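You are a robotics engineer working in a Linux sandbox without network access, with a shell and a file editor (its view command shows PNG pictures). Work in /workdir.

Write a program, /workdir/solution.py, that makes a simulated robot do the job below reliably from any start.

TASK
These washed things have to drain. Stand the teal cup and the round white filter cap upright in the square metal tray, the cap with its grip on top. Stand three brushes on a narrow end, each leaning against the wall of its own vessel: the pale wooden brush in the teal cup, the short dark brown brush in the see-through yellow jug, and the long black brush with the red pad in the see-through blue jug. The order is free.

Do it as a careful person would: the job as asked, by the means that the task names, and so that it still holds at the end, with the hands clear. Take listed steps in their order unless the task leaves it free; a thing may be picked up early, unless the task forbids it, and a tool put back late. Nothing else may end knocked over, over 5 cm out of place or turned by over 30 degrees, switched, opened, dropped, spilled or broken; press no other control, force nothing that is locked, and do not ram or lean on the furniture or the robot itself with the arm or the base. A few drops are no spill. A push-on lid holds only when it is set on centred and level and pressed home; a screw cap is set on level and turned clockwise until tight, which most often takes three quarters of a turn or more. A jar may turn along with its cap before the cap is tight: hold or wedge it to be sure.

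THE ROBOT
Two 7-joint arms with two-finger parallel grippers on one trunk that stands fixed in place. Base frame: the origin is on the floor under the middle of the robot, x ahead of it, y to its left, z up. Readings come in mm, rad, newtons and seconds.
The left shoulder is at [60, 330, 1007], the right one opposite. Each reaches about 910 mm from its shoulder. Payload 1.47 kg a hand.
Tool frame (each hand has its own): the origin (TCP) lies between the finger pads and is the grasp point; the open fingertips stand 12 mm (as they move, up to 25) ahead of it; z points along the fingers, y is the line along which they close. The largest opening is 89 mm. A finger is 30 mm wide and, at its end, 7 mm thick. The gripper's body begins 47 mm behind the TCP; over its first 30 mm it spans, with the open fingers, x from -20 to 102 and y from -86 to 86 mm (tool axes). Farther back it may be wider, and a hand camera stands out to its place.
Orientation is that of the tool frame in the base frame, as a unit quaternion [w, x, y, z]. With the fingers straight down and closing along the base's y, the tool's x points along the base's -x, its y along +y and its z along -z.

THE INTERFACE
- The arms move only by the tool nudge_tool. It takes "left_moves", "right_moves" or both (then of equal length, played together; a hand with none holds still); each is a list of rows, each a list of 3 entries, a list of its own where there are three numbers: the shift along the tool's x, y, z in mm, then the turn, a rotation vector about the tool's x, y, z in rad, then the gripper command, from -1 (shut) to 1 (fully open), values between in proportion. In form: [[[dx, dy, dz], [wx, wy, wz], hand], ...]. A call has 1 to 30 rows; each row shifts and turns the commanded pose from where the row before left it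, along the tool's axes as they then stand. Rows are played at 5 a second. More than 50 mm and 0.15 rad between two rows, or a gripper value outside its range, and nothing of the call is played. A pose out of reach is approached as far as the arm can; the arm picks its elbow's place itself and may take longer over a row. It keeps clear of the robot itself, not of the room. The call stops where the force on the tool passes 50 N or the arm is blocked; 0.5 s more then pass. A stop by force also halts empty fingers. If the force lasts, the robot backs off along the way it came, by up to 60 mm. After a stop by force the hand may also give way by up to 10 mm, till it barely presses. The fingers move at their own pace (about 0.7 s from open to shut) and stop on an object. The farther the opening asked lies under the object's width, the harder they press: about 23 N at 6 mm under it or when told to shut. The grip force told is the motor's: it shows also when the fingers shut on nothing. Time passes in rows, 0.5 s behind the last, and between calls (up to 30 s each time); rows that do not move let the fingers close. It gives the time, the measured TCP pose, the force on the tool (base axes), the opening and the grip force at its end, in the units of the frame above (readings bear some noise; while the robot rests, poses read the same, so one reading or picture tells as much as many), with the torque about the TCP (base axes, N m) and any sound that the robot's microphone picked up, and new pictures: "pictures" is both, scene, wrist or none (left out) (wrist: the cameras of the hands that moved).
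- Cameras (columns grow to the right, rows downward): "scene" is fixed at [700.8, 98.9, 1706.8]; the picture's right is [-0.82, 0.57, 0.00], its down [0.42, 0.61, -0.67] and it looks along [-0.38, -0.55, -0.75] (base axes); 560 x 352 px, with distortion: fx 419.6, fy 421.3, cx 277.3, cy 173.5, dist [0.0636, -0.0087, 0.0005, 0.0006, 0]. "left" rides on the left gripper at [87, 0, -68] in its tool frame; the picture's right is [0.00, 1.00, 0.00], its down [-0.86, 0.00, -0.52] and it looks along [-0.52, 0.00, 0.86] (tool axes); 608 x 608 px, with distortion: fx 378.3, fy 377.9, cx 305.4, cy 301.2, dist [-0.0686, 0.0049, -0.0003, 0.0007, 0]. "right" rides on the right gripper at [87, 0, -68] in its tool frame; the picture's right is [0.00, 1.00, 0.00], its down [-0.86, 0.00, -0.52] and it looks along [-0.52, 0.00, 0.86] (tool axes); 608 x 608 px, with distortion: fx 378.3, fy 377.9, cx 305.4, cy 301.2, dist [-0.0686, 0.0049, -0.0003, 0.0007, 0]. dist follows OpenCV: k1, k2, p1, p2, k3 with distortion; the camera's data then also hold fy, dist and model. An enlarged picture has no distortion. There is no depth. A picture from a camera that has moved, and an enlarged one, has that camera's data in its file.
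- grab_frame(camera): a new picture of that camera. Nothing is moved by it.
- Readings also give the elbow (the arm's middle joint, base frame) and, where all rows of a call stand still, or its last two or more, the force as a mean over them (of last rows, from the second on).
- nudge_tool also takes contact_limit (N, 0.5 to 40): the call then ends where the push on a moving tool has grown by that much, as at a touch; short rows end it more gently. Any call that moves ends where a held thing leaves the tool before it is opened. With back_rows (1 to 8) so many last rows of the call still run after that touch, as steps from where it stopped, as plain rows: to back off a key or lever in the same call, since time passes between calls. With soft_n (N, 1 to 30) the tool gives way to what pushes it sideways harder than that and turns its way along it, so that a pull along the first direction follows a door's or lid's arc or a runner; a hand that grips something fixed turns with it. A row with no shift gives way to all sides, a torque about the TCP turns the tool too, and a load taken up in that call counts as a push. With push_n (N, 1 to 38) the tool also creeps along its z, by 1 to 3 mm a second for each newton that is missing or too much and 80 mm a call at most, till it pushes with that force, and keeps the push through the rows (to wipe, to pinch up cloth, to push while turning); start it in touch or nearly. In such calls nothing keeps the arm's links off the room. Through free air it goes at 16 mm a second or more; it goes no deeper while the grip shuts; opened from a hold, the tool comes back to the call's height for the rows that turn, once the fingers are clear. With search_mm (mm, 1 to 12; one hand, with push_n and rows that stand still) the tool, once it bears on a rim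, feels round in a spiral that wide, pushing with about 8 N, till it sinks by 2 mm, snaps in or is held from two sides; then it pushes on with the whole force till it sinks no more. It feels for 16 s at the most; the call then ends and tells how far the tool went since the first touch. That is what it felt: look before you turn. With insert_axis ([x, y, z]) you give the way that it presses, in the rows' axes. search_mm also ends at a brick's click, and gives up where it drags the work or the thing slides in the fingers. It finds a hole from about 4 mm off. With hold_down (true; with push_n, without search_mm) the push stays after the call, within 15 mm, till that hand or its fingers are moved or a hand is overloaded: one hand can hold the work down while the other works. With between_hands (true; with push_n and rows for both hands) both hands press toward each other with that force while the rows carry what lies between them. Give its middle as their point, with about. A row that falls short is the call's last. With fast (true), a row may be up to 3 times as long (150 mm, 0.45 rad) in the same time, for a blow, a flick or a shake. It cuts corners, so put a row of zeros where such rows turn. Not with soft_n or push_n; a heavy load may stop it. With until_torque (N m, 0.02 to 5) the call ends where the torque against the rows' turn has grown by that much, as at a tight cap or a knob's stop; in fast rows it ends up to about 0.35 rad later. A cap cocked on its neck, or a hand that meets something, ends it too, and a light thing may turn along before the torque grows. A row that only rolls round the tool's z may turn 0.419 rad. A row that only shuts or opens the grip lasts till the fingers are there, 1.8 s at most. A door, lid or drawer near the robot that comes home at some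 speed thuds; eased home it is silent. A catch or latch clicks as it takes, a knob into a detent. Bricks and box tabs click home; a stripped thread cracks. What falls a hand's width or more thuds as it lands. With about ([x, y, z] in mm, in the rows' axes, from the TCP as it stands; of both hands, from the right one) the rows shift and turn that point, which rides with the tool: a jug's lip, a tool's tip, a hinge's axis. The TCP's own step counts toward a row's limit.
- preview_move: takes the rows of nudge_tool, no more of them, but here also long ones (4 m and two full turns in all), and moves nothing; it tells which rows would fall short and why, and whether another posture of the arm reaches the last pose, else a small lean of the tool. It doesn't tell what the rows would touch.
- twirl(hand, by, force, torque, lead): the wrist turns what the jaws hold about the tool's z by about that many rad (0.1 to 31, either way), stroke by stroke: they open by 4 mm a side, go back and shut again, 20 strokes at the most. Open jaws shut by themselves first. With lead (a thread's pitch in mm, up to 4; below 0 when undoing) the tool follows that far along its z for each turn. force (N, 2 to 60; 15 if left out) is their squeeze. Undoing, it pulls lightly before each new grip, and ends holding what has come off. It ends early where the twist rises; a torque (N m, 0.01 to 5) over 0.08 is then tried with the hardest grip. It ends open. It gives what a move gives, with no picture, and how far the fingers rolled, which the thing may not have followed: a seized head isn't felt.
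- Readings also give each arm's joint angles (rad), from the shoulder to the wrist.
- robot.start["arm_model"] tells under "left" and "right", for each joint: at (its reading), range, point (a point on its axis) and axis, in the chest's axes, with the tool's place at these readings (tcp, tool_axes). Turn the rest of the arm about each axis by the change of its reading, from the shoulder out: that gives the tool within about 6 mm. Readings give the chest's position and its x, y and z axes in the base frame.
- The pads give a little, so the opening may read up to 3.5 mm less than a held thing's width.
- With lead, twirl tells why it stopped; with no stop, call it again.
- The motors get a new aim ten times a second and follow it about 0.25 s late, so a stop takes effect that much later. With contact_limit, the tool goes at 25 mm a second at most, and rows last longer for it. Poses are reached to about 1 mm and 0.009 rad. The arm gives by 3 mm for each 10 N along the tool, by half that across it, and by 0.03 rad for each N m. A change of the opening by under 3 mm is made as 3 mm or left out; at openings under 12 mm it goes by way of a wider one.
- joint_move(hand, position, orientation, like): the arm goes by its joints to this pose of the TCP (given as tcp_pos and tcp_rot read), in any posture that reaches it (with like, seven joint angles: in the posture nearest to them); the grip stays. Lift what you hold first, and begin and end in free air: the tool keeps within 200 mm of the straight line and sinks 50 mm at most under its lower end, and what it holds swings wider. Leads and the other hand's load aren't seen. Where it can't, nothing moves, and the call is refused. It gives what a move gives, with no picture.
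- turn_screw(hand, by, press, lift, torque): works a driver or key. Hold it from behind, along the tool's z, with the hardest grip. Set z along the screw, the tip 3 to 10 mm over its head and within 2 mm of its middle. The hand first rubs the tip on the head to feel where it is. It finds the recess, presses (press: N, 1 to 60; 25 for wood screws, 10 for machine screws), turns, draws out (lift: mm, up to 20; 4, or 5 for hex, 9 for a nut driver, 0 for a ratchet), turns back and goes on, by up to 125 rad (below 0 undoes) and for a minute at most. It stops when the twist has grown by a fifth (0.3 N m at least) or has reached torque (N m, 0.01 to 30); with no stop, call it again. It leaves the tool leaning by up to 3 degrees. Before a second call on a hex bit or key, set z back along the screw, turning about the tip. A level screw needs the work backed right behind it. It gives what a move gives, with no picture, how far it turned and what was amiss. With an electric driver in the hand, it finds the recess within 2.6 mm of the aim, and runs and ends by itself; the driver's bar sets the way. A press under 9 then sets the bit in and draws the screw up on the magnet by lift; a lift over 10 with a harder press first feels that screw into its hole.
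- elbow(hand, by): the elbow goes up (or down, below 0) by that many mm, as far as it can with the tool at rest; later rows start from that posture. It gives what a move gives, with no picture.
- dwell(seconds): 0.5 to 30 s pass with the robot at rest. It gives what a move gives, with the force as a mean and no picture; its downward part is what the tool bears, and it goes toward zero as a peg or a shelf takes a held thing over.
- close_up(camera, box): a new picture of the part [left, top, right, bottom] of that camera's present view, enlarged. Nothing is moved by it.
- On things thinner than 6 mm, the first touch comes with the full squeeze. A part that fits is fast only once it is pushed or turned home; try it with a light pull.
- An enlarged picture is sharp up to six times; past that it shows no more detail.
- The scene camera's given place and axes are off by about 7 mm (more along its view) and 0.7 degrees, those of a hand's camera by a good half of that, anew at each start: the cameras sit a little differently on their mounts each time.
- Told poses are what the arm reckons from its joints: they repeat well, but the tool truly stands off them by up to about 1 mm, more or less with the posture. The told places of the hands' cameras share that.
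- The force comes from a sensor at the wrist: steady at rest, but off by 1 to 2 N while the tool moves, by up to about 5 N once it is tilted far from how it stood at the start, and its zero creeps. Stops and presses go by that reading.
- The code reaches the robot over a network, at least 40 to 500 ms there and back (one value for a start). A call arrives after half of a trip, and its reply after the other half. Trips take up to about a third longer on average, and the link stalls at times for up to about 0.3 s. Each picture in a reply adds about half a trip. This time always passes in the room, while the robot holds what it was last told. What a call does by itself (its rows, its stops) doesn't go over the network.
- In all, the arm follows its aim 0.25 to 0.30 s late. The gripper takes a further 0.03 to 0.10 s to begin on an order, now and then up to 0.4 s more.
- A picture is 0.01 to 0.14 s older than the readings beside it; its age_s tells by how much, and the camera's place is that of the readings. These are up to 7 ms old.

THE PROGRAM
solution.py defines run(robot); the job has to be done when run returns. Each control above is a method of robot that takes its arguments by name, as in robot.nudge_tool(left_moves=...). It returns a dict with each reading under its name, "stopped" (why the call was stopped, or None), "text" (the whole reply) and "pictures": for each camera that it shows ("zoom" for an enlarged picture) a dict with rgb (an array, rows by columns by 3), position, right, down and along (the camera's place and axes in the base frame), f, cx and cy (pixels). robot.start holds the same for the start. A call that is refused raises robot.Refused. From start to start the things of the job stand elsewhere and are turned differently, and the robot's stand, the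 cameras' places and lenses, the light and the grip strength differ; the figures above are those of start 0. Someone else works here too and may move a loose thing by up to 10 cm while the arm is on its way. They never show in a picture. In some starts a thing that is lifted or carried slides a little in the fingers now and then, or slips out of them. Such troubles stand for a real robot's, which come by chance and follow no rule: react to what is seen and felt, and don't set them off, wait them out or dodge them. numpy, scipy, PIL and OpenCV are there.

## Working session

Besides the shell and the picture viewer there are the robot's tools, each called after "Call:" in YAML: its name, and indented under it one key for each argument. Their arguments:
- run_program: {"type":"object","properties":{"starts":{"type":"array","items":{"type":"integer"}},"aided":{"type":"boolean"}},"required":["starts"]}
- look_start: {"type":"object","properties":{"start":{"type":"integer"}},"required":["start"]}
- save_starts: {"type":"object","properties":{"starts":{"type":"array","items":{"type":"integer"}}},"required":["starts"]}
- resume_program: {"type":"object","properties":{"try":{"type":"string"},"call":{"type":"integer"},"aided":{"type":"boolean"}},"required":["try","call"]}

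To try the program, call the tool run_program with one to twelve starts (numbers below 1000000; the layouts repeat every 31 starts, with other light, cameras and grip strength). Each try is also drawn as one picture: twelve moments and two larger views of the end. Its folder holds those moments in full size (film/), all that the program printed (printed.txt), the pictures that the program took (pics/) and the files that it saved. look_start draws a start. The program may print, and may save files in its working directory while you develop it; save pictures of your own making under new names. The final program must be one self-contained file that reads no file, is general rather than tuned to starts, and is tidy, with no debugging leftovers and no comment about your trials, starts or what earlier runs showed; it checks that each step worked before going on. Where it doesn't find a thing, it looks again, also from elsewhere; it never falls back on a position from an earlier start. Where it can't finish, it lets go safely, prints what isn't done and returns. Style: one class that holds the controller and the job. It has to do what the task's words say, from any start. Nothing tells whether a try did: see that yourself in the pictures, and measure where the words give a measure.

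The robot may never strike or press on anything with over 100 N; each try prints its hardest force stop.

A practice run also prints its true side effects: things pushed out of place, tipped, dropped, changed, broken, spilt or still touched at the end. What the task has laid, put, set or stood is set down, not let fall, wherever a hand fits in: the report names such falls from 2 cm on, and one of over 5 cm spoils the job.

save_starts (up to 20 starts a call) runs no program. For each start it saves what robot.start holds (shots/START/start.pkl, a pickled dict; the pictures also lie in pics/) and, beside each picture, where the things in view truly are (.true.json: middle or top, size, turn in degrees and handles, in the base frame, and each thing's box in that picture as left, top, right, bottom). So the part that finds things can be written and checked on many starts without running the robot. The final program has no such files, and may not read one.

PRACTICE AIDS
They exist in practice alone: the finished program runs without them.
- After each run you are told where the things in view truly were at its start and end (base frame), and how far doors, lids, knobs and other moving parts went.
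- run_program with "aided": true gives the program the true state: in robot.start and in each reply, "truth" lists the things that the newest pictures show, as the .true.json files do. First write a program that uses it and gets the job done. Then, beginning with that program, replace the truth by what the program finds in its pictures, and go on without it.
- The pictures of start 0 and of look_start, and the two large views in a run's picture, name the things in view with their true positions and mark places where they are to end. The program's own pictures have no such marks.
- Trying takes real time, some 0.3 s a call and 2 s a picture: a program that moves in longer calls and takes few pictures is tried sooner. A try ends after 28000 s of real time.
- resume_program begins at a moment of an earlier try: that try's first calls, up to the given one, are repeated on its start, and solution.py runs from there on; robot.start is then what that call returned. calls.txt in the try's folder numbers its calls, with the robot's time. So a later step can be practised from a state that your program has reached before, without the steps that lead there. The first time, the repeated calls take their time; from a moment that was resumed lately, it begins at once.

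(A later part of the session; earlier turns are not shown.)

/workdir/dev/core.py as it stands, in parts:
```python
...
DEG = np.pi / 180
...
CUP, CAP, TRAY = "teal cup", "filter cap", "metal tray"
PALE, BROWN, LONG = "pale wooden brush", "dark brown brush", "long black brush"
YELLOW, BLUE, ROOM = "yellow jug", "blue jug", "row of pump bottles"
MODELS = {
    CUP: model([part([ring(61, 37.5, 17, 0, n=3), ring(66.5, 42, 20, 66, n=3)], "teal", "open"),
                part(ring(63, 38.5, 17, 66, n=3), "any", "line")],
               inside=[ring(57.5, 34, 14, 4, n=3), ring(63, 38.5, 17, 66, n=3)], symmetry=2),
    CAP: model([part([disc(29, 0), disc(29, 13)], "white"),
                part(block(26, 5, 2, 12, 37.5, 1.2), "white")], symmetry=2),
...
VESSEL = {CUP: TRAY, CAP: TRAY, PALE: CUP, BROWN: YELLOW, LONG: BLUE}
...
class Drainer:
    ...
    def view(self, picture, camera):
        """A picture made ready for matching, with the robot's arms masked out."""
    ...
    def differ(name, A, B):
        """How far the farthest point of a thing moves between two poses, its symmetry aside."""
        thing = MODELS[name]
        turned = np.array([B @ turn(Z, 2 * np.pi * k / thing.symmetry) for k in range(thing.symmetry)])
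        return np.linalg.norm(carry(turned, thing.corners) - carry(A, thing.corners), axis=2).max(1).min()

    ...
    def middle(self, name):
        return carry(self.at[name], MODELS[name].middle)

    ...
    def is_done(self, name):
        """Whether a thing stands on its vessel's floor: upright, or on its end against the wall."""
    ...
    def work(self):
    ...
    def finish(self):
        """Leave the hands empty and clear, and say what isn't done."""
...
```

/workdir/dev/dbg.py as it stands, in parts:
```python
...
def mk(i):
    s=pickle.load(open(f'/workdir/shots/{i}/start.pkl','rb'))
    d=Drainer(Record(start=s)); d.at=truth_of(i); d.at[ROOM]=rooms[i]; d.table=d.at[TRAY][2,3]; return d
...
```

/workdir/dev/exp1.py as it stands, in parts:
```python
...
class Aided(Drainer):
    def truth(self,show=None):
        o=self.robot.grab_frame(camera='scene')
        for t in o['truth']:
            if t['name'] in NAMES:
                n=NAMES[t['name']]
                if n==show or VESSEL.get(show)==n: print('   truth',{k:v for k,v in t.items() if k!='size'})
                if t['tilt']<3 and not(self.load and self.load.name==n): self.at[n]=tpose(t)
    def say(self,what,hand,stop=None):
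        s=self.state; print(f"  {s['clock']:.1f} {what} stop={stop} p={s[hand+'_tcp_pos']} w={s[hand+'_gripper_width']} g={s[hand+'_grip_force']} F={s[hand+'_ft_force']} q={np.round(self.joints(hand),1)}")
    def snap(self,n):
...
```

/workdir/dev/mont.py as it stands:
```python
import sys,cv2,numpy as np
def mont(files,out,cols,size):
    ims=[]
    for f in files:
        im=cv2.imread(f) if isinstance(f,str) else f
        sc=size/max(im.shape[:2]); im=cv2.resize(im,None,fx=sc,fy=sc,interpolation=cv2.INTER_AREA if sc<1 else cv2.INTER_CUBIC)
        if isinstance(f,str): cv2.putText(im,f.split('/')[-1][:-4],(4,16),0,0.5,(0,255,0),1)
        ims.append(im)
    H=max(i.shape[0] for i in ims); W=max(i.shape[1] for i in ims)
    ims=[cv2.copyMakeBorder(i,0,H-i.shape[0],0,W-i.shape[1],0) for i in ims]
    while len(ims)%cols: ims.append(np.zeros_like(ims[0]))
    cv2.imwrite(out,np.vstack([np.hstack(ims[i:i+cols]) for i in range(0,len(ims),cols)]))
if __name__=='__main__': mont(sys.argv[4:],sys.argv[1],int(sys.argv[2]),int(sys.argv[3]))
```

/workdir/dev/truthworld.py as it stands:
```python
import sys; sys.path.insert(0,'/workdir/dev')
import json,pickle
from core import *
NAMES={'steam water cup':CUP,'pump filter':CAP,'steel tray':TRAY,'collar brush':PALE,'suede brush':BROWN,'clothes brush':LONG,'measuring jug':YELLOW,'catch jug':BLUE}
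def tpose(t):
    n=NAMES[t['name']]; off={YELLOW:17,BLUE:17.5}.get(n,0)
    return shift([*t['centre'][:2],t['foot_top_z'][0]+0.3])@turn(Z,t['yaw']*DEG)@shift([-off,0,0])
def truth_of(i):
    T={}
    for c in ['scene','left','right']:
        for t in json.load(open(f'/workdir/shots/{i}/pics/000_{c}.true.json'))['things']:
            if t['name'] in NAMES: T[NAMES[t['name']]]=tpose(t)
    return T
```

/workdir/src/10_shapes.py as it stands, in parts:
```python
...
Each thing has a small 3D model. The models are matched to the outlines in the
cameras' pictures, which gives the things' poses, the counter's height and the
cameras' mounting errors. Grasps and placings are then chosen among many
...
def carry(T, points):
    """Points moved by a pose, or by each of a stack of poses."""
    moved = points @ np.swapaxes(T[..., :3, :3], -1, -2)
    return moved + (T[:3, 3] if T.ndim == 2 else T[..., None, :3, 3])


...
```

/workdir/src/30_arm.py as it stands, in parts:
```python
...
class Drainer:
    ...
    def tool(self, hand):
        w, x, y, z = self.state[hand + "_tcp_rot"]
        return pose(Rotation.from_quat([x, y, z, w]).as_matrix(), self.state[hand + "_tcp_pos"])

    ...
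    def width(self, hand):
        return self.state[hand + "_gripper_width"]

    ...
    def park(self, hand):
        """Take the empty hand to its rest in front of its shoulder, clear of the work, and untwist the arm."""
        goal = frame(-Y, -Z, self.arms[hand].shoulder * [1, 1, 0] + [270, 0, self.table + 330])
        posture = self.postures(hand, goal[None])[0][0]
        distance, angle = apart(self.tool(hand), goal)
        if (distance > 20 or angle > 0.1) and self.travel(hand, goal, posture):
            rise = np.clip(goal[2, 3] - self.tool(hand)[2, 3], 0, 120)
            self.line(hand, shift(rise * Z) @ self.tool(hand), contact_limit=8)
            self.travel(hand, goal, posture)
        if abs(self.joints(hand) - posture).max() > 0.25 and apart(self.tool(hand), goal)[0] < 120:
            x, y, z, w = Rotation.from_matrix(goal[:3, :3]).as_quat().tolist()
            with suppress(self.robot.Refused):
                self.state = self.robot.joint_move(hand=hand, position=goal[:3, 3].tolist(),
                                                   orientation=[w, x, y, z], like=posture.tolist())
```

```bash
cd /workdir && cat > dev/logged.py <<'E'
"""Development only: the program with a log and a record of all calls."""
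from truthworld import *
import time,traceback
np.set_printoptions(precision=1,suppress=True,linewidth=200)
def pack(o):
    o=dict(o); o['pictures']={k:{**p,'rgb':cv2.imencode('.png',p['rgb'])[1]} for k,p in (o.get('pictures') or {}).items()}; return o
def unpack(o):
    o=dict(o); o['pictures']={k:{**p,'rgb':cv2.imdecode(p['rgb'],1)} for k,p in o['pictures'].items()}; return o
class Tap:
    def __init__(s,robot):
        s.robot=robot; s.start=robot.start; s.Refused=robot.Refused; s.n=0; s.truth={}; s.f=open('calls.pkl','wb'); pickle.dump(pack(s.start),s.f); s.note(s.start)
    def note(s,o):
        for t in o.get('truth') or []:
            if t['name'] in NAMES and o.get('pictures'): s.truth[NAMES[t['name']]]=t
    def __getattr__(s,m):
        def call(**k):
            s.n+=1
            try: o=getattr(s.robot,m)(**k)
            except s.Refused as e: print('   REFUSED',m,e); pickle.dump((m,k,None),s.f); raise
            pickle.dump((m,k,pack(o)),s.f); s.f.flush(); s.note(o); return o
        return call
class Replay(Tap):
    class Refused(Exception): pass
    def __init__(s,folder):
        s.f=open(folder+'/calls.pkl','rb'); s.start=unpack(pickle.load(s.f)); s.n=0; s.truth={}; s.note(s.start)
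    def __getattr__(s,m):
        def call(**k):
            s.n+=1; m0,k0,o=pickle.load(s.f); assert m0==m,(s.n,m0,m)
            if o is None: raise s.Refused()
            s.note(o); return unpack(o)
        return call
short=lambda n:n and {CUP:'cup',CAP:'cap',TRAY:'tray',PALE:'pale',BROWN:'brown',LONG:'long',YELLOW:'yel',BLUE:'blue',ROOM:'room'}[n]
class Logged(Drainer):
    def log(s,*a): print(f"#{s.robot.n}",*a)
    def off(s,n,T):
        t=s.robot.truth.get(n)
        if not t: return ''
        e=carry(T,MODELS[n].middle)-t['centre']
        return f"e({e[0]:.0f},{e[1]:.0f},{e[2]:.0f})"+(f" tilt {np.arccos(np.clip(T[2,2],-1,1))/DEG:.0f}/{t['tilt']:.0f}" if t['tilt']>2 or T[2,2]<.999 else '')
    def best_of(s,views,n,guess,rival):
        r=super().best_of(views,n,guess,rival); mv=s.differ(n,r[1],s.at[n]); rd=s.differ(n,r[1],rival[1])
        line=f"{short(n)} {''.join(v.camera[0] for v in views)} m{r[0]:.2f}"+(f" rival{rival[0]:.2f}@{rd:.0f}" if rd>6 else '')+f" mv{mv:.1f} {s.off(n,r[1])}"
        if not(s.quiet and mv<6 and r[0]>.4): s.log('   see',line)
        return r
    quiet=False
    def review(s):
        s.quiet=True; super().review(); s.quiet=False
    def inspect(s,*n):
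        q,s.quiet=s.quiet,False; s.log(' inspect',*map(short,n)); super().inspect(*n); s.quiet=q
        for k in n:
            if k not in s.at: s.log(' LOST',short(k))
    def fallen(s,views,n,*a):
        r=super().fallen(views,n,*a); s.log('   fallen',short(n),f'{r[0]:.2f}',s.off(n,r[1])); return r
    def survey(s):
        super().survey(); s.log('survey',f'table {s.table:.1f}',*[short(n)+s.off(n,T) for n,T in s.at.items()])
    def travel(s,h,*a):
        r=super().travel(h,*a)
        if r: s.log('   TRAVEL',h,r)
        return r
    def play(s,h,*a,**k):
        r=super().play(h,*a,**k)
        if r and k.get('contact_limit')!=3: s.log('   STOP',h,r,s.state[h+'_ft_force'])
        s.last_stop=r; return r
    def set_grip(s,h,o):
        super().set_grip(h,o); s.log(f"   grip {o:.0f} -> {s.width(h)} {s.state[h+'_grip_force']}N"+(f" touch={bool(s.touch[0])} dz{s.touch[1]:.1f}" if getattr(s,'touch',None) else '')); s.touch=None
    def line(s,h,*g,**k):
        r=super().line(h,*g,**k)
        if k.get('contact_limit')==3: s.touch=(r,s.tool(h)[2,3]-g[0][2,3]-9)
        return r
    def desc(s,m):
        if not m: return 'NONE'
        return f"{m.hold.hand} ->{short(m.vessel)} cost {m.cost:.1f} tilt {np.arccos(-m.tools[2][2,2])/DEG:.0f}"
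    def next_move(s,names):
        n,m=super().next_move(names); s.log('PLAN',short(n),s.desc(m),'of',*map(short,names)); return n,m
    def replan(s,*a):
        m=super().replan(*a); s.log('  replan',s.desc(m)); return m
    def take(s,n,t):
        r=super().take(n,t); s.log('  take',r); return r
    def look_at_seat(s,*a):
        r=super().look_at_seat(*a); s.log(f'   seat shift {r:.1f} w{s.width(s.load.hand)}'); return r
    def put(s,m):
        n=s.load.name; super().put(m); s.log('  put',short(n),'done' if s.is_done(n) else 'NOT DONE')
    def still_held(s):
        if s.width(s.load.hand)<=.45*s.load.width: s.log('  DROPPED',s.middle(s.load.name),s.table)
        return super().still_held()
def run(robot,cls=Logged):
    d=cls(robot)
    try: d.work(); d.finish()
    except Exception: traceback.print_exc(file=sys.stdout)
    print('end clock',d.state['clock'],'cpu',round(time.process_time())); return d
E
cat > solution.py <<'E'
import sys; sys.path.insert(0,'/workdir/dev')
import os; os.environ['OMP_NUM_THREADS']='1'; os.environ['OPENBLAS_NUM_THREADS']='1'
import logged
def run(robot):
    sys.stdout=open('log.txt','w',buffering=1); logged.run(logged.Tap(robot))
E
cd dev; cat > offplan.py <<'E'
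from dbg import *
for i in map(int,sys.argv[1:]):
    d=mk(i); out=[]; t0=time.time()
    for k in range(8):
        todo=[n for n,v in VESSEL.items() if not d.is_done(n) and (v!=CUP or d.is_done(CUP))]
        n,m=d.next_move(todo)
        if not m: break
        out.append(f'{n[:4]}{"" if m.vessel else "*"} {m.hold.hand[0]}{m.cost:.1f}'); d.at[n]=m.seat.way[2]
    print(i,f'{time.time()-t0:.0f}s',*out,'LEFT' if todo else '',*todo,flush=True)
E
python offplan.py 18 24 25 13
```

```text
18 14s teal l9.0 filt l1.7 pale l1.3 long l1.8 dark* l4.7 dark l4.0 
24 6s teal r7.9 filt r2.0 pale r5.5 dark r1.9 long r0.8 
25 13s teal r10.3 filt r2.4 pale r1.4 long r1.0 dark* l2.1 dark l2.7 
13 10s teal r9.7 filt r2.4 pale r0.9 dark l2.0 long r1.0 
```

Call:
run_program:
  starts: [13,0]
  aided: true

```text
start 13: the program ran to its end; ended at 322 s after 179 calls; force stops 0; side effects: none; picture: runs/012_start13/film.png
truly, at the start (base frame, mm): clothes brush middle [510.0, -65.0, 915.0], turned 89.0 degrees; catch jug middle [788.0, -56.0, 962.0], turned -116.0 degrees; suede brush middle [612.0, 12.0, 925.0], turned -3.0 degrees; measuring jug middle [675.0, 165.0, 955.0], turned 107.0 degrees; steam water cup middle [620.0, -81.0, 938.0], turned -1.0 degrees; steel tray middle [735.0, -264.0, 927.0], turned -1.0 degrees; pump filter middle [551.0, -308.0, 923.0], turned 106.0 degrees; collar brush middle [468.0, -261.0, 925.0], turned 91.0 degrees
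truly, at the end (base frame, mm): clothes brush middle [827.0, -24.0, 1030.0], turned 18.0 degrees; catch jug middle [789.0, -52.0, 962.0], turned -121.0 degrees; suede brush middle [684.0, 142.0, 957.0], turned 135.0 degrees; measuring jug middle [675.0, 165.0, 955.0], turned 107.0 degrees; steam water cup middle [709.0, -280.0, 942.0], turned -78.0 degrees; steel tray middle [735.0, -264.0, 927.0], turned -1.0 degrees; pump filter middle [794.0, -211.0, 927.0], turned 29.0 degrees; collar brush middle [725.0, -278.0, 971.0], turned -168.0 degrees
truly, parts that move: dial turns from 0 (shut) to 355 (open) degrees: 0 at the start, 0 to 0 on the way, 0 at the end; detergent pump slides from 0 (shut) to 18 (open) mm: -0 at the start, -0 to -0 on the way, -0 at the end; softener pump slides from 0 (shut) to 18 (open) mm: -0 at the start, -0 to -0 on the way, -0 at the end; water distiller switch turns from -7 (shut) to 7 (open) degrees: -7 at the start, -7 to -7 on the way, -7 at the end; water distiller head turns from 0 (shut) to 100 (open) degrees: -0 at the start, -0 to -0 on the way, -0 at the end; oxy bleach pump slides from 0 (shut) to 18 (open) mm: -0 at the start, -0 to -0 on the way, -0 at the end

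start 0: the program ran to its end; ended at 295 s after 167 calls; force stops 0; side effects: none; picture: runs/012_start0/film.png
truly, at the start (base frame, mm): clothes brush middle [395.0, -367.0, 910.0], turned 47.0 degrees; catch jug middle [616.0, -510.0, 957.0], turned -43.0 degrees; suede brush middle [535.0, -386.0, 921.0], turned 155.0 degrees; measuring jug middle [651.0, -322.0, 950.0], turned -103.0 degrees; steam water cup middle [466.0, -451.0, 933.0], turned -43.0 degrees; steel tray middle [431.0, -665.0, 922.0], turned -43.0 degrees; pump filter middle [287.0, -603.0, 919.0], turned 142.0 degrees; collar brush middle [218.0, -519.0, 921.0], turned 13.0 degrees
truly, at the end (base frame, mm): clothes brush middle [628.0, -507.0, 1025.0], turned -28.0 degrees; catch jug middle [616.0, -508.0, 957.0], turned -46.0 degrees; suede brush middle [661.0, -309.0, 952.0], turned -45.0 degrees; measuring jug middle [651.0, -322.0, 950.0], turned -103.0 degrees; steam water cup middle [409.0, -626.0, 937.0], turned 47.0 degrees; steel tray middle [431.0, -665.0, 922.0], turned -43.0 degrees; pump filter middle [482.0, -695.0, 923.0], turned -103.0 degrees; collar brush middle [420.0, -637.0, 965.0], turned -43.0 degrees
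truly, parts that move: detergent pump slides from 0 (shut) to 18 (open) mm: -0 at the start, -0 to -0 on the way, -0 at the end; water distiller switch turns from -7 (shut) to 7 (open) degrees: -7 at the start, -7 to -7 on the way, -7 at the end; dial turns from 0 (shut) to 355 (open) degrees: 0 at the start, 0 to 0 on the way, 0 at the end; softener pump slides from 0 (shut) to 18 (open) mm: -0 at the start, -0 to -0 on the way, -0 at the end; oxy bleach pump slides from 0 (shut) to 18 (open) mm: -0 at the start, -0 to -0 on the way, -0 at the end; top rag chest drawer slides from 0 (shut) to 475 (open) mm: 0 at the start, 0 to 0 on the way, 0 at the end; second rag chest drawer slides from 0 (shut) to 475 (open) mm: 0 at the start, 0 to 0 on the way, 0 at the end
```

```bash
cd /workdir && cat runs/012_start13/log.txt
```

```text
#24 survey table 904.6 room cupe(0,-0,-0) traye(1,-2,-0) palee(-0,-0,1) browne(-1,-1,1) longe(0,-1,-0) yele(-1,1,-0) bluee(0,-2,0) cape(-0,-0,0)
#24 PLAN cup right ->tray cost 9.7 tilt 4 of cup cap brown long
#27    see cup rs m0.75 mv1.6 e(0,-1,-0)
#30    see cup r m0.54 mv0.7 e(0,-2,-0)
#32    grip 0 -> 2.6 20.2N
#33   take True
#36    see cup rs m0.77 mv1.1 e(-2,-1,-0)
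#36    see tray rs m0.75 mv2.2 e(0,-2,-0)
#36    seat shift 1.4 w2.6
#40    see cup rs m0.54 mv6.8 e(-3,2,-0) tilt 3/1
#40    see tray rs m0.75 mv1.7 e(0,-1,-0)
#40    seat shift 4.0 w2.6
#43    grip 25 -> 24.8 0.0N touch=True dz2.3
#46    see tray rs m0.80 mv0.8 e(-0,-1,-0)
#46    see cup rs m0.71 mv6.1 e(-2,-1,-0)
#46   put cup done
#51 PLAN cap right ->tray cost 2.4 tilt 30 of cap pale brown long
#54    see cap rs m0.61 mv1.6 e(1,1,0)
#57    see cap r m0.53 mv0.9 e(1,1,0)
#59    grip 0 -> 9.9 22.4N
#60   take True
#63    see cap rs m0.33 rival0.32@8 mv2.8 e(0,-1,-3)
#63    see tray rs m0.77 mv3.0 e(2,-1,-0)
#63    seat shift 4.4 w9.9
#67    see cap rs m0.26 mv1.2 e(0,-1,-2)
#67    see tray rs m0.74 mv0.5 e(3,-2,-0)
#67    seat shift 0.5 w9.9
#70    grip 32 -> 32.0 0.1N touch=True dz-1.1
#73    see tray rs m0.78 mv0.9 e(2,-1,-0)
#73    see cap rs m0.44 mv1.7 e(1,-1,0)
#73   put cap done
#78    see cap sss m0.31 mv1.5 e(-1,-1,0)
#78 PLAN pale right ->cup cost 0.9 tilt 41 of pale brown long
#81    see pale rs m0.32 mv1.3 e(-1,-1,1)
#84    see pale r m0.12 rival0.14@16 mv5.6 e(-2,5,1)
#86    grip 0 -> 36.0 22.9N
#87   take True
#90    see pale rs m0.33 mv2.3 e(-1,-0,-2) tilt 77/77
#90    see cup rs m0.67 mv2.3 e(0,-2,-0)
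#90    seat shift 4.4 w36.0
#94    see pale rs m0.26 rival0.24@28 mv0.4 e(-2,-0,-2) tilt 76/76
#94    see cup rs m0.68 mv0.6 e(0,-2,-0)
#94    seat shift 0.6 w36.0
#97    grip 58 -> 58.4 0.1N touch=True dz-1.7
#100    see cup rs m0.69 mv0.2 e(0,-2,-0)
#100    see pale rs m0.44 mv5.7 e(1,-1,1) tilt 78/76
#100   put pale done
#104    see cap sss m0.26 rival0.23@7 mv1.7 e(-1,-1,0)
#104 PLAN brown left ->yel cost 2.0 tilt 31 of brown long
#107    see brown ls m0.62 mv0.7 e(-1,-2,1)
#110    see brown l m0.59 mv65.3 e(-0,-2,1)
#111   take False
#115    see cap sss m0.26 rival0.23@7 mv1.7 e(-1,-1,0)
#115 PLAN brown left ->yel cost 1.9 tilt 31 of brown long
#118    see brown ls m0.61 mv0.5 e(-0,-2,1)
#121    see brown l m0.59 mv0.8 e(-0,-1,1)
#123    grip 0 -> 36.0 23.0N
#124   take True
#127    see brown ls m0.65 mv2.2 e(1,0,-1) tilt 76/76
#127    see yel ls m0.59 mv1.8 e(-0,-0,-0)
#127    seat shift 2.3 w36.0
#131    see brown ls m0.57 mv1.1 e(2,0,-1) tilt 75/75
#131    see yel ls m0.56 mv3.1 e(-1,2,-0)
#131    seat shift 4.8 w36.0
#134    grip 50 -> 50.2 0.1N touch=True dz0.6
#137    see yel ls m0.56 mv1.2 e(-1,1,-0)
#137    see brown ls m0.62 rival0.63@7 mv5.1 e(2,-0,-2) tilt 75/74
#137   put brown done
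#141    see brown sss m0.68 mv7.8 e(2,3,-1) tilt 72/74
#141    see cap sss m0.26 rival0.22@7 mv1.7 e(-1,-1,0)
#141 PLAN long right ->blue cost 0.8 tilt 62 of long
#144    see long rs m0.42 mv1.4 e(1,-0,-0)
#147    see long r m0.30 mv0.6 e(2,0,-0)
#149    grip 0 -> 44.9 22.6N
#150   take True
#153    see long rs m0.42 mv3.7 e(-0,-2,1) tilt 77/78
#153    see blue rs m0.57 mv2.9 e(-2,-0,0)
#153    seat shift 5.8 w44.9
#157    see long rs m0.43 mv0.9 e(-0,-2,1) tilt 77/77
#157    see blue rs m0.58 mv3.5 e(1,1,0)
#157    seat shift 4.0 w44.9
#160    grip 67 -> 66.7 0.0N touch=True dz1.3
#163    see blue rs m0.55 mv6.4 e(-2,-1,0)
#163    see long rs m0.44 mv4.1 e(-2,-3,1) tilt 76/77
#163   put long done
#167    see pale sss m0.40 rival0.37@22 mv5.6 e(-1,-2,1) tilt 76/76
#167    see brown sss m0.69 rival0.67@7 mv7.9 e(2,3,-1) tilt 72/74
#167    see long sss m0.40 rival0.39@13 mv10.2 e(-2,-5,0) tilt 79/77
#167    see cap sss m0.26 rival0.23@7 mv1.7 e(-1,-1,0)
#167 PLAN None NONE of
#167  inspect tray cup cap pale
#170    see tray sr m0.83 mv1.6 e(2,-0,-0)
#170    see cup sr m0.67 mv0.9 e(-0,-2,-0)
#170    see cap sr m0.39 mv0.8 e(-0,-1,0)
#170    see pale sr m0.45 mv4.8 e(-1,-2,2) tilt 76/76
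#171  inspect yel brown
#174    see yel sl m0.59 mv3.8 e(-0,1,-0)
#174    see brown sl m0.50 mv6.6 e(1,2,-1) tilt 73/74
#175  inspect blue long
#178    see blue sr m0.55 mv4.0 e(0,-1,0)
#178    see long sr m0.53 mv6.9 e(-1,-2,-3) tilt 77/77
#179 PLAN None NONE of
end clock 321.6 cpu 78
```

View /workdir/runs/012_start13/film.png

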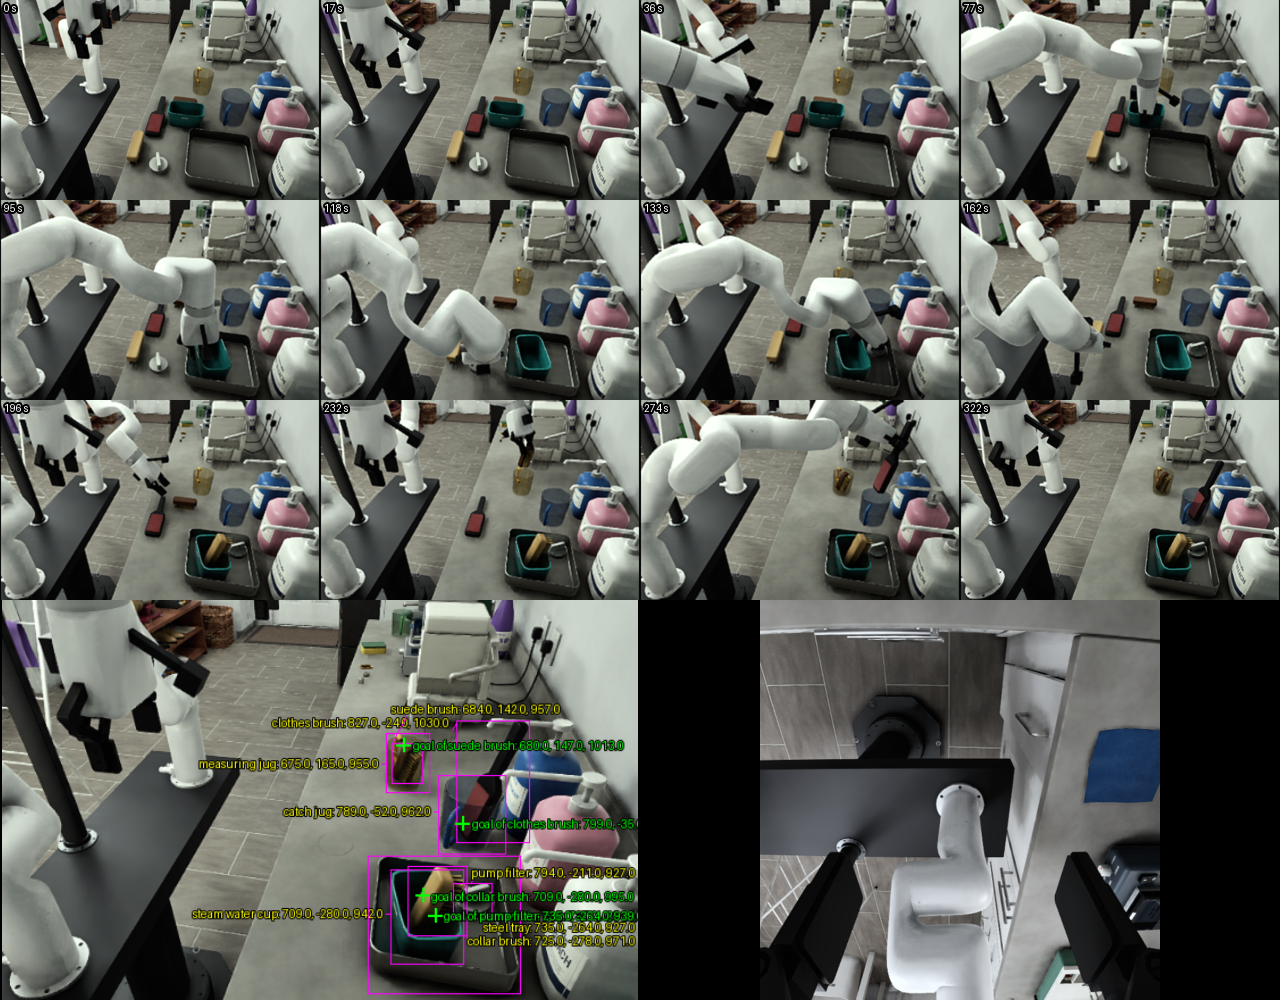

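```bash
cd /workdir && python - <<'E'
p='dev/logged.py'; s=open(p).read()
s=s.replace('''    def best_of(s,views,n,guess,rival):
        r=super().best_of(views,n,guess,rival);''','''    def view(s,p,c):
        v=super().view(p,c); v.call=s.robot.n; return v
    def best_of(s,views,n,guess,rival):
        r=super().best_of(views,n,guess,rival)
        if not isinstance(s.robot,Replay): pickle.dump(dict(calls=[(v.call,v.camera) for v in views],name=n,at=dict(s.at),mounts=s.mounts,table=s.table,load=s.load and vars(s.load).copy(),result=r,truth=dict(s.robot.truth),n=s.robot.n),open('cases.pkl','ab'))
        pass;''')
open(p,'w').write(s)
E
grep -v "see" runs/012_start0/log.txt; grep "see" runs/012_start0/log.txt | grep -E "m0\.[0-3]"
```

```text
#9    TRAVEL left the arm fell short
#10    STOP left stopped in row 4 (left hand): the arm was blocked (hand on the other arm); the commanded pose is now the measured one [2.0, 3.1, -2.6]
#10    TRAVEL left stopped in row 4 (left hand): the arm was blocked (hand on the other arm); the commanded pose is now the measured one
#23 survey table 899.3 room cupe(1,-1,-1) traye(0,-1,-1) palee(-1,0,-1) browne(-0,-1,-1) longe(-1,-1,-1) yele(1,-1,-1) bluee(1,-1,-0) cape(1,0,-1)
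#23 PLAN cup right ->tray cost 7.1 tilt 4 of cup cap brown long
#31    grip 0 -> 2.8 19.8N
#32   take True
#35    seat shift 3.2 w2.8
#39    seat shift 1.1 w2.8
#42    grip 25 -> 24.8 0.1N touch=True dz0.0
#45   put cup done
#50 PLAN cap right ->tray cost 2.1 tilt 10 of cap pale brown long
#58    grip 0 -> 10.0 23.1N
#59   take True
#62    seat shift 2.2 w10.0
#66    seat shift 3.6 w10.0
#69    grip 32 -> 32.0 0.1N touch=True dz0.2
#72   put cap done
#76 PLAN pale right ->cup cost 1.2 tilt 41 of pale brown long
#84    grip 0 -> 36.0 22.8N
#85   take True
#88    seat shift 3.5 w36.0
#92    seat shift 2.3 w36.0
#95    grip 58 -> 58.0 0.0N touch=True dz0.2
#98   put pale done
#102 PLAN brown right ->yel cost 2.8 tilt 31 of brown long
#110    grip 0 -> 36.0 23.6N
#111   take True
#115    seat shift 2.1 w36.0
#119    seat shift 3.6 w36.0
#122    grip 45 -> 45.2 0.0N touch=True dz-1.1
#125   put brown done
#129 PLAN long right ->blue cost 0.9 tilt 47 of long
#137    grip 0 -> 43.5 22.9N
#138   take True
#141    seat shift 4.9 w43.5
#145    seat shift 2.6 w43.2
#148    grip 66 -> 65.2 0.2N touch=True dz1.4
#151   put long done
#155 PLAN None NONE of
#155  inspect tray cup cap pale
#159  inspect yel brown
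#163  inspect blue long
#167 PLAN None NONE of
end clock 295.1 cpu 68
#56    see cap r m0.24 rival0.20@63 mv0.3 e(0,-0,-1)
#66    see cap rs m0.31 mv1.2 e(0,-0,-1)
#76    see cap sss m0.28 mv0.9 e(0,-1,-1)
#82    see pale r m0.07 rival0.06@17 mv6.0 e(-7,-1,-1)
#88    see cup rs m0.39 mv4.3 e(-3,1,-1)
#92    see pale rs m0.27 rival0.28@9 mv1.0 e(-0,0,-0) tilt 76/75
#102    see pale sss m0.39 rival0.35@60 mv2.9 e(-1,-0,-0) tilt 74/73
#102    see cap sss m0.24 rival0.24@13 mv0.9 e(0,-1,-1)
#129    see pale sss m0.35 rival0.34@59 mv5.4 e(-1,-1,-0) tilt 75/73
#129    see cap sss m0.23 rival0.23@13 mv0.9 e(0,-1,-1)
#132    see long rs m0.39 mv0.9 e(-2,-1,-1)
#135    see long r m0.34 rival0.21@22 mv2.4 e(0,0,-1)
#145    see long rs m0.34 mv0.9 e(-0,-0,0) tilt 77/77
#145    see blue rs m0.36 mv2.1 e(-1,2,-0)
#155    see pale sss m0.32 rival0.33@57 mv6.6 e(-2,-2,-0) tilt 75/73
#155    see long sss m0.34 rival0.34@11 mv3.6 e(-0,-2,-1) tilt 77/76
#155    see cap sss m0.21 rival0.21@13 mv0.9 e(0,-1,-1)
#158    see cap sr m0.31 mv1.3 e(-0,0,-1)
```

Call:
run_program:
  starts: [13,18,25,24,5,12,17,14]
  aided: true

```text
start 13: the program ran to its end; ended at 305 s after 168 calls; force stops 0; side effects: none; picture: runs/013_start13/film.png
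truly, at the start (base frame, mm): clothes brush middle [510.0, -65.0, 915.0], turned 89.0 degrees; catch jug middle [788.0, -56.0, 962.0], turned -116.0 degrees; suede brush middle [612.0, 12.0, 925.0], turned -3.0 degrees; measuring jug middle [675.0, 165.0, 955.0], turned 107.0 degrees; steam water cup middle [620.0, -81.0, 938.0], turned -1.0 degrees; steel tray middle [735.0, -264.0, 927.0], turned -1.0 degrees; pump filter middle [551.0, -308.0, 923.0], turned 106.0 degrees; collar brush middle [468.0, -261.0, 925.0], turned 91.0 degrees
truly, at the end (base frame, mm): clothes brush middle [827.0, -24.0, 1030.0], turned 20.0 degrees; catch jug middle [789.0, -51.0, 962.0], turned -122.0 degrees; suede brush middle [684.0, 141.0, 957.0], turned 135.0 degrees; measuring jug middle [675.0, 165.0, 955.0], turned 107.0 degrees; steam water cup middle [709.0, -278.0, 942.0], turned -78.0 degrees; steel tray middle [735.0, -264.0, 927.0], turned -1.0 degrees; pump filter middle [795.0, -210.0, 927.0], turned 28.0 degrees; collar brush middle [725.0, -276.0, 971.0], turned -168.0 degrees
truly, parts that move: dial turns from 0 (shut) to 355 (open) degrees: 0 at the start, 0 to 0 on the way, 0 at the end; detergent pump slides from 0 (shut) to 18 (open) mm: -0 at the start, -0 to -0 on the way, -0 at the end; softener pump slides from 0 (shut) to 18 (open) mm: -0 at the start, -0 to -0 on the way, -0 at the end; water distiller switch turns from -7 (shut) to 7 (open) degrees: -7 at the start, -7 to -7 on the way, -7 at the end; water distiller head turns from 0 (shut) to 100 (open) degrees: -0 at the start, -0 to -0 on the way, -0 at the end; oxy bleach pump slides from 0 (shut) to 18 (open) mm: -0 at the start, -0 to -0 on the way, -0 at the end

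start 18: the program ran to its end; ended at 369 s after 214 calls; force stops 2, the hardest at 66 N; side effects: none; picture: runs/013_start18/film.png
truly, at the start (base frame, mm): clothes brush middle [391.0, 339.0, 914.0], turned 134.0 degrees; catch jug middle [532.0, 603.0, 961.0], turned 147.0 degrees; suede brush middle [371.0, 507.0, 924.0], turned 15.0 degrees; measuring jug middle [318.0, 676.0, 953.0], turned -18.0 degrees; steam water cup middle [478.0, 406.0, 936.0], turned 44.0 degrees; steel tray middle [690.0, 361.0, 926.0], turned 44.0 degrees; pump filter middle [533.0, 145.0, 922.0], turned 123.0 degrees; collar brush middle [573.0, 236.0, 924.0], turned 144.0 degrees
truly, at the end (base frame, mm): clothes brush middle [540.0, 561.0, 1027.0], turned -104.0 degrees; catch jug middle [532.0, 603.0, 961.0], turned 147.0 degrees; suede brush middle [307.0, 679.0, 956.0], turned 179.0 degrees; measuring jug middle [318.0, 675.0, 953.0], turned -20.0 degrees; steam water cup middle [650.0, 377.0, 940.0], turned 49.0 degrees; steel tray middle [690.0, 361.0, 926.0], turned 44.0 degrees; pump filter middle [687.0, 281.0, 926.0], turned 164.0 degrees; collar brush middle [662.0, 370.0, 967.0], turned -41.0 degrees; label printer tape lid middle [482.0, -516.0, 1007.0], turned to -0.0 degrees (shut 0.0, open 100.0); label printer word dial middle [454.0, -413.0, 937.0], turned to 0.0 degrees (shut 0.0, open 180.0); label printer print button middle [404.0, -544.0, 981.0], slid to -0.0 (shut 0.0, open 2.0); label printer middle [449.0, -543.0, 953.0], turned -136.0 degrees
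truly, parts that move: dial turns from 0 (shut) to 355 (open) degrees: 0 at the start, 0 to 0 on the way, 0 at the end; detergent pump slides from 0 (shut) to 18 (open) mm: -0 at the start, -0 to -0 on the way, -0 at the end; softener pump slides from 0 (shut) to 18 (open) mm: -0 at the start, -0 to -0 on the way, -0 at the end; water distiller switch turns from -7 (shut) to 7 (open) degrees: -7 at the start, -7 to -7 on the way, -7 at the end; water distiller head turns from 0 (shut) to 100 (open) degrees: -0 at the start, -0 to -0 on the way, -0 at the end; oxy bleach pump slides from 0 (shut) to 18 (open) mm: -0 at the start, -0 to -0 on the way, -0 at the end; top rag chest drawer slides from 0 (shut) to 475 (open) mm: 0 at the start, 0 to 0 on the way, 0 at the end; second rag chest drawer slides from 0 (shut) to 475 (open) mm: 0 at the start, 0 to 0 on the way, 0 at the end

start 25: the program ran to its end; ended at 1185 s after 590 calls; force stops 0; side effects: none; picture: runs/013_start25/film.png
truly, at the start (base frame, mm): clothes brush middle [552.0, -81.0, 903.0], turned 89.0 degrees; catch jug middle [799.0, 37.0, 950.0], turned -86.0 degrees; suede brush middle [684.0, 73.0, 913.0], turned -60.0 degrees; measuring jug middle [718.0, 209.0, 942.0], turned -33.0 degrees; steam water cup middle [661.0, -95.0, 925.0], turned -1.0 degrees; steel tray middle [778.0, -277.0, 915.0], turned -1.0 degrees; pump filter middle [587.0, -344.0, 911.0], turned -1.0 degrees; collar brush middle [546.0, -257.0, 913.0], turned 13.0 degrees
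truly, at the end (base frame, mm): clothes brush middle [834.0, 63.0, 1009.0], turned 22.0 degrees; catch jug middle [809.0, 33.0, 950.0], turned -85.0 degrees; suede brush middle [707.0, 222.0, 945.0], turned -138.0 degrees; measuring jug middle [718.0, 209.0, 942.0], turned -33.0 degrees; steam water cup middle [766.0, -275.0, 929.0], turned -95.0 degrees; steel tray middle [778.0, -277.0, 915.0], turned -1.0 degrees; pump filter middle [837.0, -238.0, 915.0], turned -1.0 degrees; collar brush middle [780.0, -282.0, 956.0], turned 175.0 degrees
truly, parts that move: detergent pump slides from 0 (shut) to 18 (open) mm: -0 at the start, -0 to -0 on the way, -0 at the end; softener pump slides from 0 (shut) to 18 (open) mm: -0 at the start, -0 to -0 on the way, -0 at the end; oxy bleach pump slides from 0 (shut) to 18 (open) mm: -0 at the start, -0 to -0 on the way, -0 at the end; water distiller switch turns from -7 (shut) to 7 (open) degrees: -7 at the start, -7 to -7 on the way, -7 at the end; dial turns from 0 (shut) to 355 (open) degrees: 0 at the start, 0 to 0 on the way, 0 at the end; top rag chest drawer slides from 0 (shut) to 475 (open) mm: 0 at the start, 0 to 0 on the way, 0 at the end; second rag chest drawer slides from 0 (shut) to 475 (open) mm: 0 at the start, 0 to 0 on the way, 0 at the end; water distiller head turns from 0 (shut) to 100 (open) degrees: -0 at the start, -0 to -0 on the way, -0 at the end

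start 24: the program ran to its end; ended at 351 s after 164 calls; force stops 0; side effects: none; picture: runs/013_start24/film.png
truly, at the start (base frame, mm): clothes brush middle [442.0, -355.0, 904.0], turned 52.0 degrees; catch jug middle [675.0, -478.0, 951.0], turned -38.0 degrees; suede brush middle [573.0, -343.0, 914.0], turned -73.0 degrees; measuring jug middle [791.0, -218.0, 943.0], turned -38.0 degrees; steam water cup middle [521.0, -433.0, 926.0], turned -38.0 degrees; steel tray middle [481.0, -686.0, 916.0], turned 47.0 degrees; pump filter middle [343.0, -599.0, 912.0], turned -161.0 degrees; collar brush middle [359.0, -510.0, 914.0], turned -38.0 degrees
truly, at the end (base frame, mm): clothes brush middle [687.0, -474.0, 1019.0], turned -22.0 degrees; catch jug middle [675.0, -477.0, 951.0], turned -40.0 degrees; suede brush middle [781.0, -202.0, 946.0], turned -144.0 degrees; measuring jug middle [791.0, -217.0, 943.0], turned -38.0 degrees; steam water cup middle [452.0, -679.0, 930.0], turned -119.0 degrees; steel tray middle [481.0, -686.0, 916.0], turned 47.0 degrees; pump filter middle [560.0, -685.0, 916.0], turned -73.0 degrees; collar brush middle [466.0, -688.0, 960.0], turned -29.0 degrees
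truly, parts that move: detergent pump slides from 0 (shut) to 18 (open) mm: -0 at the start, -0 to -0 on the way, -0 at the end; water distiller switch turns from -7 (shut) to 7 (open) degrees: -7 at the start, -7 to -7 on the way, -7 at the end; water distiller head turns from 0 (shut) to 100 (open) degrees: -0 at the start, -0 to -0 on the way, -0 at the end; dial turns from 0 (shut) to 355 (open) degrees: 0 at the start, 0 to 0 on the way, 0 at the end; softener pump slides from 0 (shut) to 18 (open) mm: -0 at the start, -0 to -0 on the way, -0 at the end; top rag chest drawer slides from 0 (shut) to 475 (open) mm: 0 at the start, 0 to 0 on the way, 0 at the end; oxy bleach pump slides from 0 (shut) to 18 (open) mm: -0 at the start, -0 to -0 on the way, -0 at the end; second rag chest drawer slides from 0 (shut) to 475 (open) mm: 0 at the start, 0 to 0 on the way, 0 at the end

start 5: the program ran to its end; ended at 423 s after 225 calls; force stops 0; side effects: none; picture: runs/013_start5/film.png
truly, at the start (base frame, mm): clothes brush middle [611.0, -3.0, 912.0], turned 97.0 degrees; catch jug middle [883.0, 85.0, 959.0], turned -104.0 degrees; suede brush middle [675.0, 104.0, 922.0], turned 78.0 degrees; measuring jug middle [720.0, 273.0, 951.0], turned -58.0 degrees; steam water cup middle [722.0, -2.0, 934.0], turned 7.0 degrees; steel tray middle [862.0, -221.0, 924.0], turned 1.0 degrees; pump filter middle [652.0, -247.0, 920.0], turned -175.0 degrees; collar brush middle [661.0, -170.0, 922.0], turned 7.0 degrees
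truly, at the end (base frame, mm): clothes brush middle [610.0, 0.0, 912.0], turned 98.0 degrees; catch jug middle [883.0, 85.0, 959.0], turned -104.0 degrees; suede brush middle [715.0, 272.0, 955.0], turned 64.0 degrees; measuring jug middle [719.0, 251.0, 951.0], turned -56.0 degrees; steam water cup middle [850.0, -249.0, 938.0], turned -13.0 degrees; steel tray middle [862.0, -221.0, 924.0], turned 1.0 degrees; pump filter middle [832.0, -166.0, 924.0], turned 152.0 degrees; collar brush middle [883.0, -262.0, 965.0], turned 168.0 degrees; denim patch middle [423.0, -598.0, 903.0], its own corners [[366.0, -681.0, 902.0], [501.0, -654.0, 904.0], [478.0, -519.0, 903.0], [344.0, -546.0, 904.0]], 100% lying open; label printer word dial middle [206.0, -638.0, 935.0], turned to 0.0 degrees (shut 0.0, open 180.0)
truly, parts that move: dial turns from 0 (shut) to 355 (open) degrees: 0 at the start, 0 to 0 on the way, 0 at the end; detergent pump slides from 0 (shut) to 18 (open) mm: -0 at the start, -0 to -0 on the way, -0 at the end; softener pump slides from 0 (shut) to 18 (open) mm: -0 at the start, -0 to -0 on the way, -0 at the end; water distiller switch turns from -7 (shut) to 7 (open) degrees: -7 at the start, -7 to -7 on the way, -7 at the end; water distiller head turns from 0 (shut) to 100 (open) degrees: -0 at the start, -0 to -0 on the way, -0 at the end; oxy bleach pump slides from 0 (shut) to 18 (open) mm: -0 at the start, -0 to -0 on the way, -0 at the end; top rag chest drawer slides from 0 (shut) to 475 (open) mm: 0 at the start, 0 to 0 on the way, 0 at the end; second rag chest drawer slides from 0 (shut) to 475 (open) mm: 0 at the start, 0 to 0 on the way, 0 at the end

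start 12: the program ran to its end; ended at 886 s after 463 calls; force stops 0; side effects: none; picture: runs/013_start12/film.png
truly, at the start (base frame, mm): clothes brush middle [603.0, -13.0, 917.0], turned 96.0 degrees; catch jug middle [870.0, 73.0, 964.0], turned -167.0 degrees; suede brush middle [707.0, 104.0, 927.0], turned -118.0 degrees; measuring jug middle [785.0, 251.0, 956.0], turned -141.0 degrees; steam water cup middle [713.0, -13.0, 939.0], turned 6.0 degrees; steel tray middle [854.0, -226.0, 929.0], turned -160.0 degrees; pump filter middle [651.0, -265.0, 925.0], turned 178.0 degrees; collar brush middle [621.0, -182.0, 927.0], turned -4.0 degrees
truly, at the end (base frame, mm): clothes brush middle [856.0, 70.0, 1031.0], turned -164.0 degrees; catch jug middle [869.0, 74.0, 964.0], turned -166.0 degrees; suede brush middle [805.0, 266.0, 958.0], turned 25.0 degrees; measuring jug middle [785.0, 251.0, 956.0], turned -141.0 degrees; steam water cup middle [841.0, -201.0, 943.0], turned 17.0 degrees; steel tray middle [854.0, -226.0, 929.0], turned -160.0 degrees; pump filter middle [820.0, -297.0, 929.0], turned -159.0 degrees; collar brush middle [877.0, -187.0, 973.0], turned -164.0 degrees; denim patch middle [410.0, -607.0, 908.0], its own corners [[352.0, -690.0, 907.0], [487.0, -663.0, 909.0], [465.0, -528.0, 908.0], [331.0, -554.0, 909.0]], 100% lying open
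truly, parts that move: dial turns from 0 (shut) to 355 (open) degrees: 0 at the start, 0 to 0 on the way, 0 at the end; detergent pump slides from 0 (shut) to 18 (open) mm: -0 at the start, -0 to -0 on the way, -0 at the end; softener pump slides from 0 (shut) to 18 (open) mm: -0 at the start, -0 to -0 on the way, -0 at the end; water distiller switch turns from -7 (shut) to 7 (open) degrees: -7 at the start, -7 to -7 on the way, -7 at the end; water distiller head turns from 0 (shut) to 100 (open) degrees: -0 at the start, -0 to -0 on the way, -0 at the end; oxy bleach pump slides from 0 (shut) to 18 (open) mm: -0 at the start, -0 to -0 on the way, -0 at the end; top rag chest drawer slides from 0 (shut) to 475 (open) mm: 0 at the start, 0 to 0 on the way, 0 at the end; second rag chest drawer slides from 0 (shut) to 475 (open) mm: 0 at the start, 0 to 0 on the way, 0 at the end

start 17: the program ran to its end; ended at 441 s after 200 calls; force stops 0; side effects: none; picture: runs/013_start17/film.png
truly, at the start (base frame, mm): clothes brush middle [548.0, -95.0, 903.0], turned 84.0 degrees; catch jug middle [801.0, -65.0, 950.0], turned -81.0 degrees; suede brush middle [680.0, 20.0, 914.0], turned -6.0 degrees; measuring jug middle [758.0, 137.0, 943.0], turned -75.0 degrees; steam water cup middle [641.0, -90.0, 926.0], turned -97.0 degrees; steel tray middle [754.0, -379.0, 915.0], turned 174.0 degrees; pump filter middle [522.0, -345.0, 912.0], turned 43.0 degrees; collar brush middle [561.0, -269.0, 914.0], turned -6.0 degrees
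truly, at the end (base frame, mm): clothes brush middle [769.0, -58.0, 1017.0], turned -156.0 degrees; catch jug middle [801.0, -65.0, 950.0], turned -81.0 degrees; suede brush middle [757.0, 150.0, 945.0], turned 136.0 degrees; measuring jug middle [758.0, 137.0, 943.0], turned -75.0 degrees; steam water cup middle [727.0, -392.0, 930.0], turned -112.0 degrees; steel tray middle [754.0, -379.0, 915.0], turned 174.0 degrees; pump filter middle [805.0, -442.0, 916.0], turned -6.0 degrees; collar brush middle [740.0, -398.0, 957.0], turned 158.0 degrees
truly, parts that move: dial turns from 0 (shut) to 355 (open) degrees: 0 at the start, 0 to 0 on the way, 0 at the end; detergent pump slides from 0 (shut) to 18 (open) mm: -0 at the start, -0 to -0 on the way, -0 at the end; softener pump slides from 0 (shut) to 18 (open) mm: -0 at the start, -0 to -0 on the way, -0 at the end; water distiller switch turns from -7 (shut) to 7 (open) degrees: -7 at the start, -7 to -7 on the way, -7 at the end; water distiller head turns from 0 (shut) to 100 (open) degrees: -0 at the start, -0 to -0 on the way, -0 at the end; oxy bleach pump slides from 0 (shut) to 18 (open) mm: -0 at the start, -0 to -0 on the way, -0 at the end; top rag chest drawer slides from 0 (shut) to 475 (open) mm: 0 at the start, 0 to 0 on the way, 0 at the end; second rag chest drawer slides from 0 (shut) to 475 (open) mm: 0 at the start, 0 to 0 on the way, 0 at the end

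start 14: the program ran to its end; ended at 395 s after 189 calls; force stops 0; side effects: none; picture: runs/013_start14/film.png
truly, at the start (base frame, mm): clothes brush middle [555.0, -12.0, 909.0], turned 93.0 degrees; catch jug middle [822.0, 10.0, 956.0], turned 3.0 degrees; suede brush middle [670.0, 101.0, 920.0], turned -49.0 degrees; measuring jug middle [724.0, 300.0, 949.0], turned 39.0 degrees; steam water cup middle [666.0, -19.0, 932.0], turned 3.0 degrees; steel tray middle [794.0, -193.0, 921.0], turned 3.0 degrees; pump filter middle [645.0, -268.0, 918.0], turned -71.0 degrees; collar brush middle [538.0, -232.0, 920.0], turned 102.0 degrees
truly, at the end (base frame, mm): clothes brush middle [830.0, -7.0, 1025.0], turned -28.0 degrees; catch jug middle [823.0, 9.0, 956.0], turned 5.0 degrees; suede brush middle [716.0, 292.0, 951.0], turned -158.0 degrees; measuring jug middle [725.0, 300.0, 949.0], turned 39.0 degrees; steam water cup middle [761.0, -180.0, 936.0], turned 78.0 degrees; steel tray middle [794.0, -193.0, 921.0], turned 3.0 degrees; pump filter middle [853.0, -218.0, 922.0], turned 3.0 degrees; collar brush middle [777.0, -184.0, 965.0], turned 168.0 degrees; denim patch middle [326.0, -593.0, 900.0], its own corners [[264.0, -672.0, 900.0], [400.0, -654.0, 901.0], [387.0, -517.0, 900.0], [251.0, -535.0, 902.0]], 100% lying open
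truly, parts that move: dial turns from 0 (shut) to 355 (open) degrees: 0 at the start, 0 to 0 on the way, 0 at the end; detergent pump slides from 0 (shut) to 18 (open) mm: -0 at the start, -0 to -0 on the way, -0 at the end; softener pump slides from 0 (shut) to 18 (open) mm: -0 at the start, -0 to -0 on the way, -0 at the end; water distiller head turns from 0 (shut) to 100 (open) degrees: -0 at the start, -0 to -0 on the way, -0 at the end; water distiller switch turns from -7 (shut) to 7 (open) degrees: -7 at the start, -7 to -7 on the way, -7 at the end; oxy bleach pump slides from 0 (shut) to 18 (open) mm: -0 at the start, -0 to -0 on the way, -0 at the end; top rag chest drawer slides from 0 (shut) to 475 (open) mm: 0 at the start, 0 to 0 on the way, 0 at the end; second rag chest drawer slides from 0 (shut) to 475 (open) mm: 0 at the start, 0 to 0 on the way, 0 at the end
```

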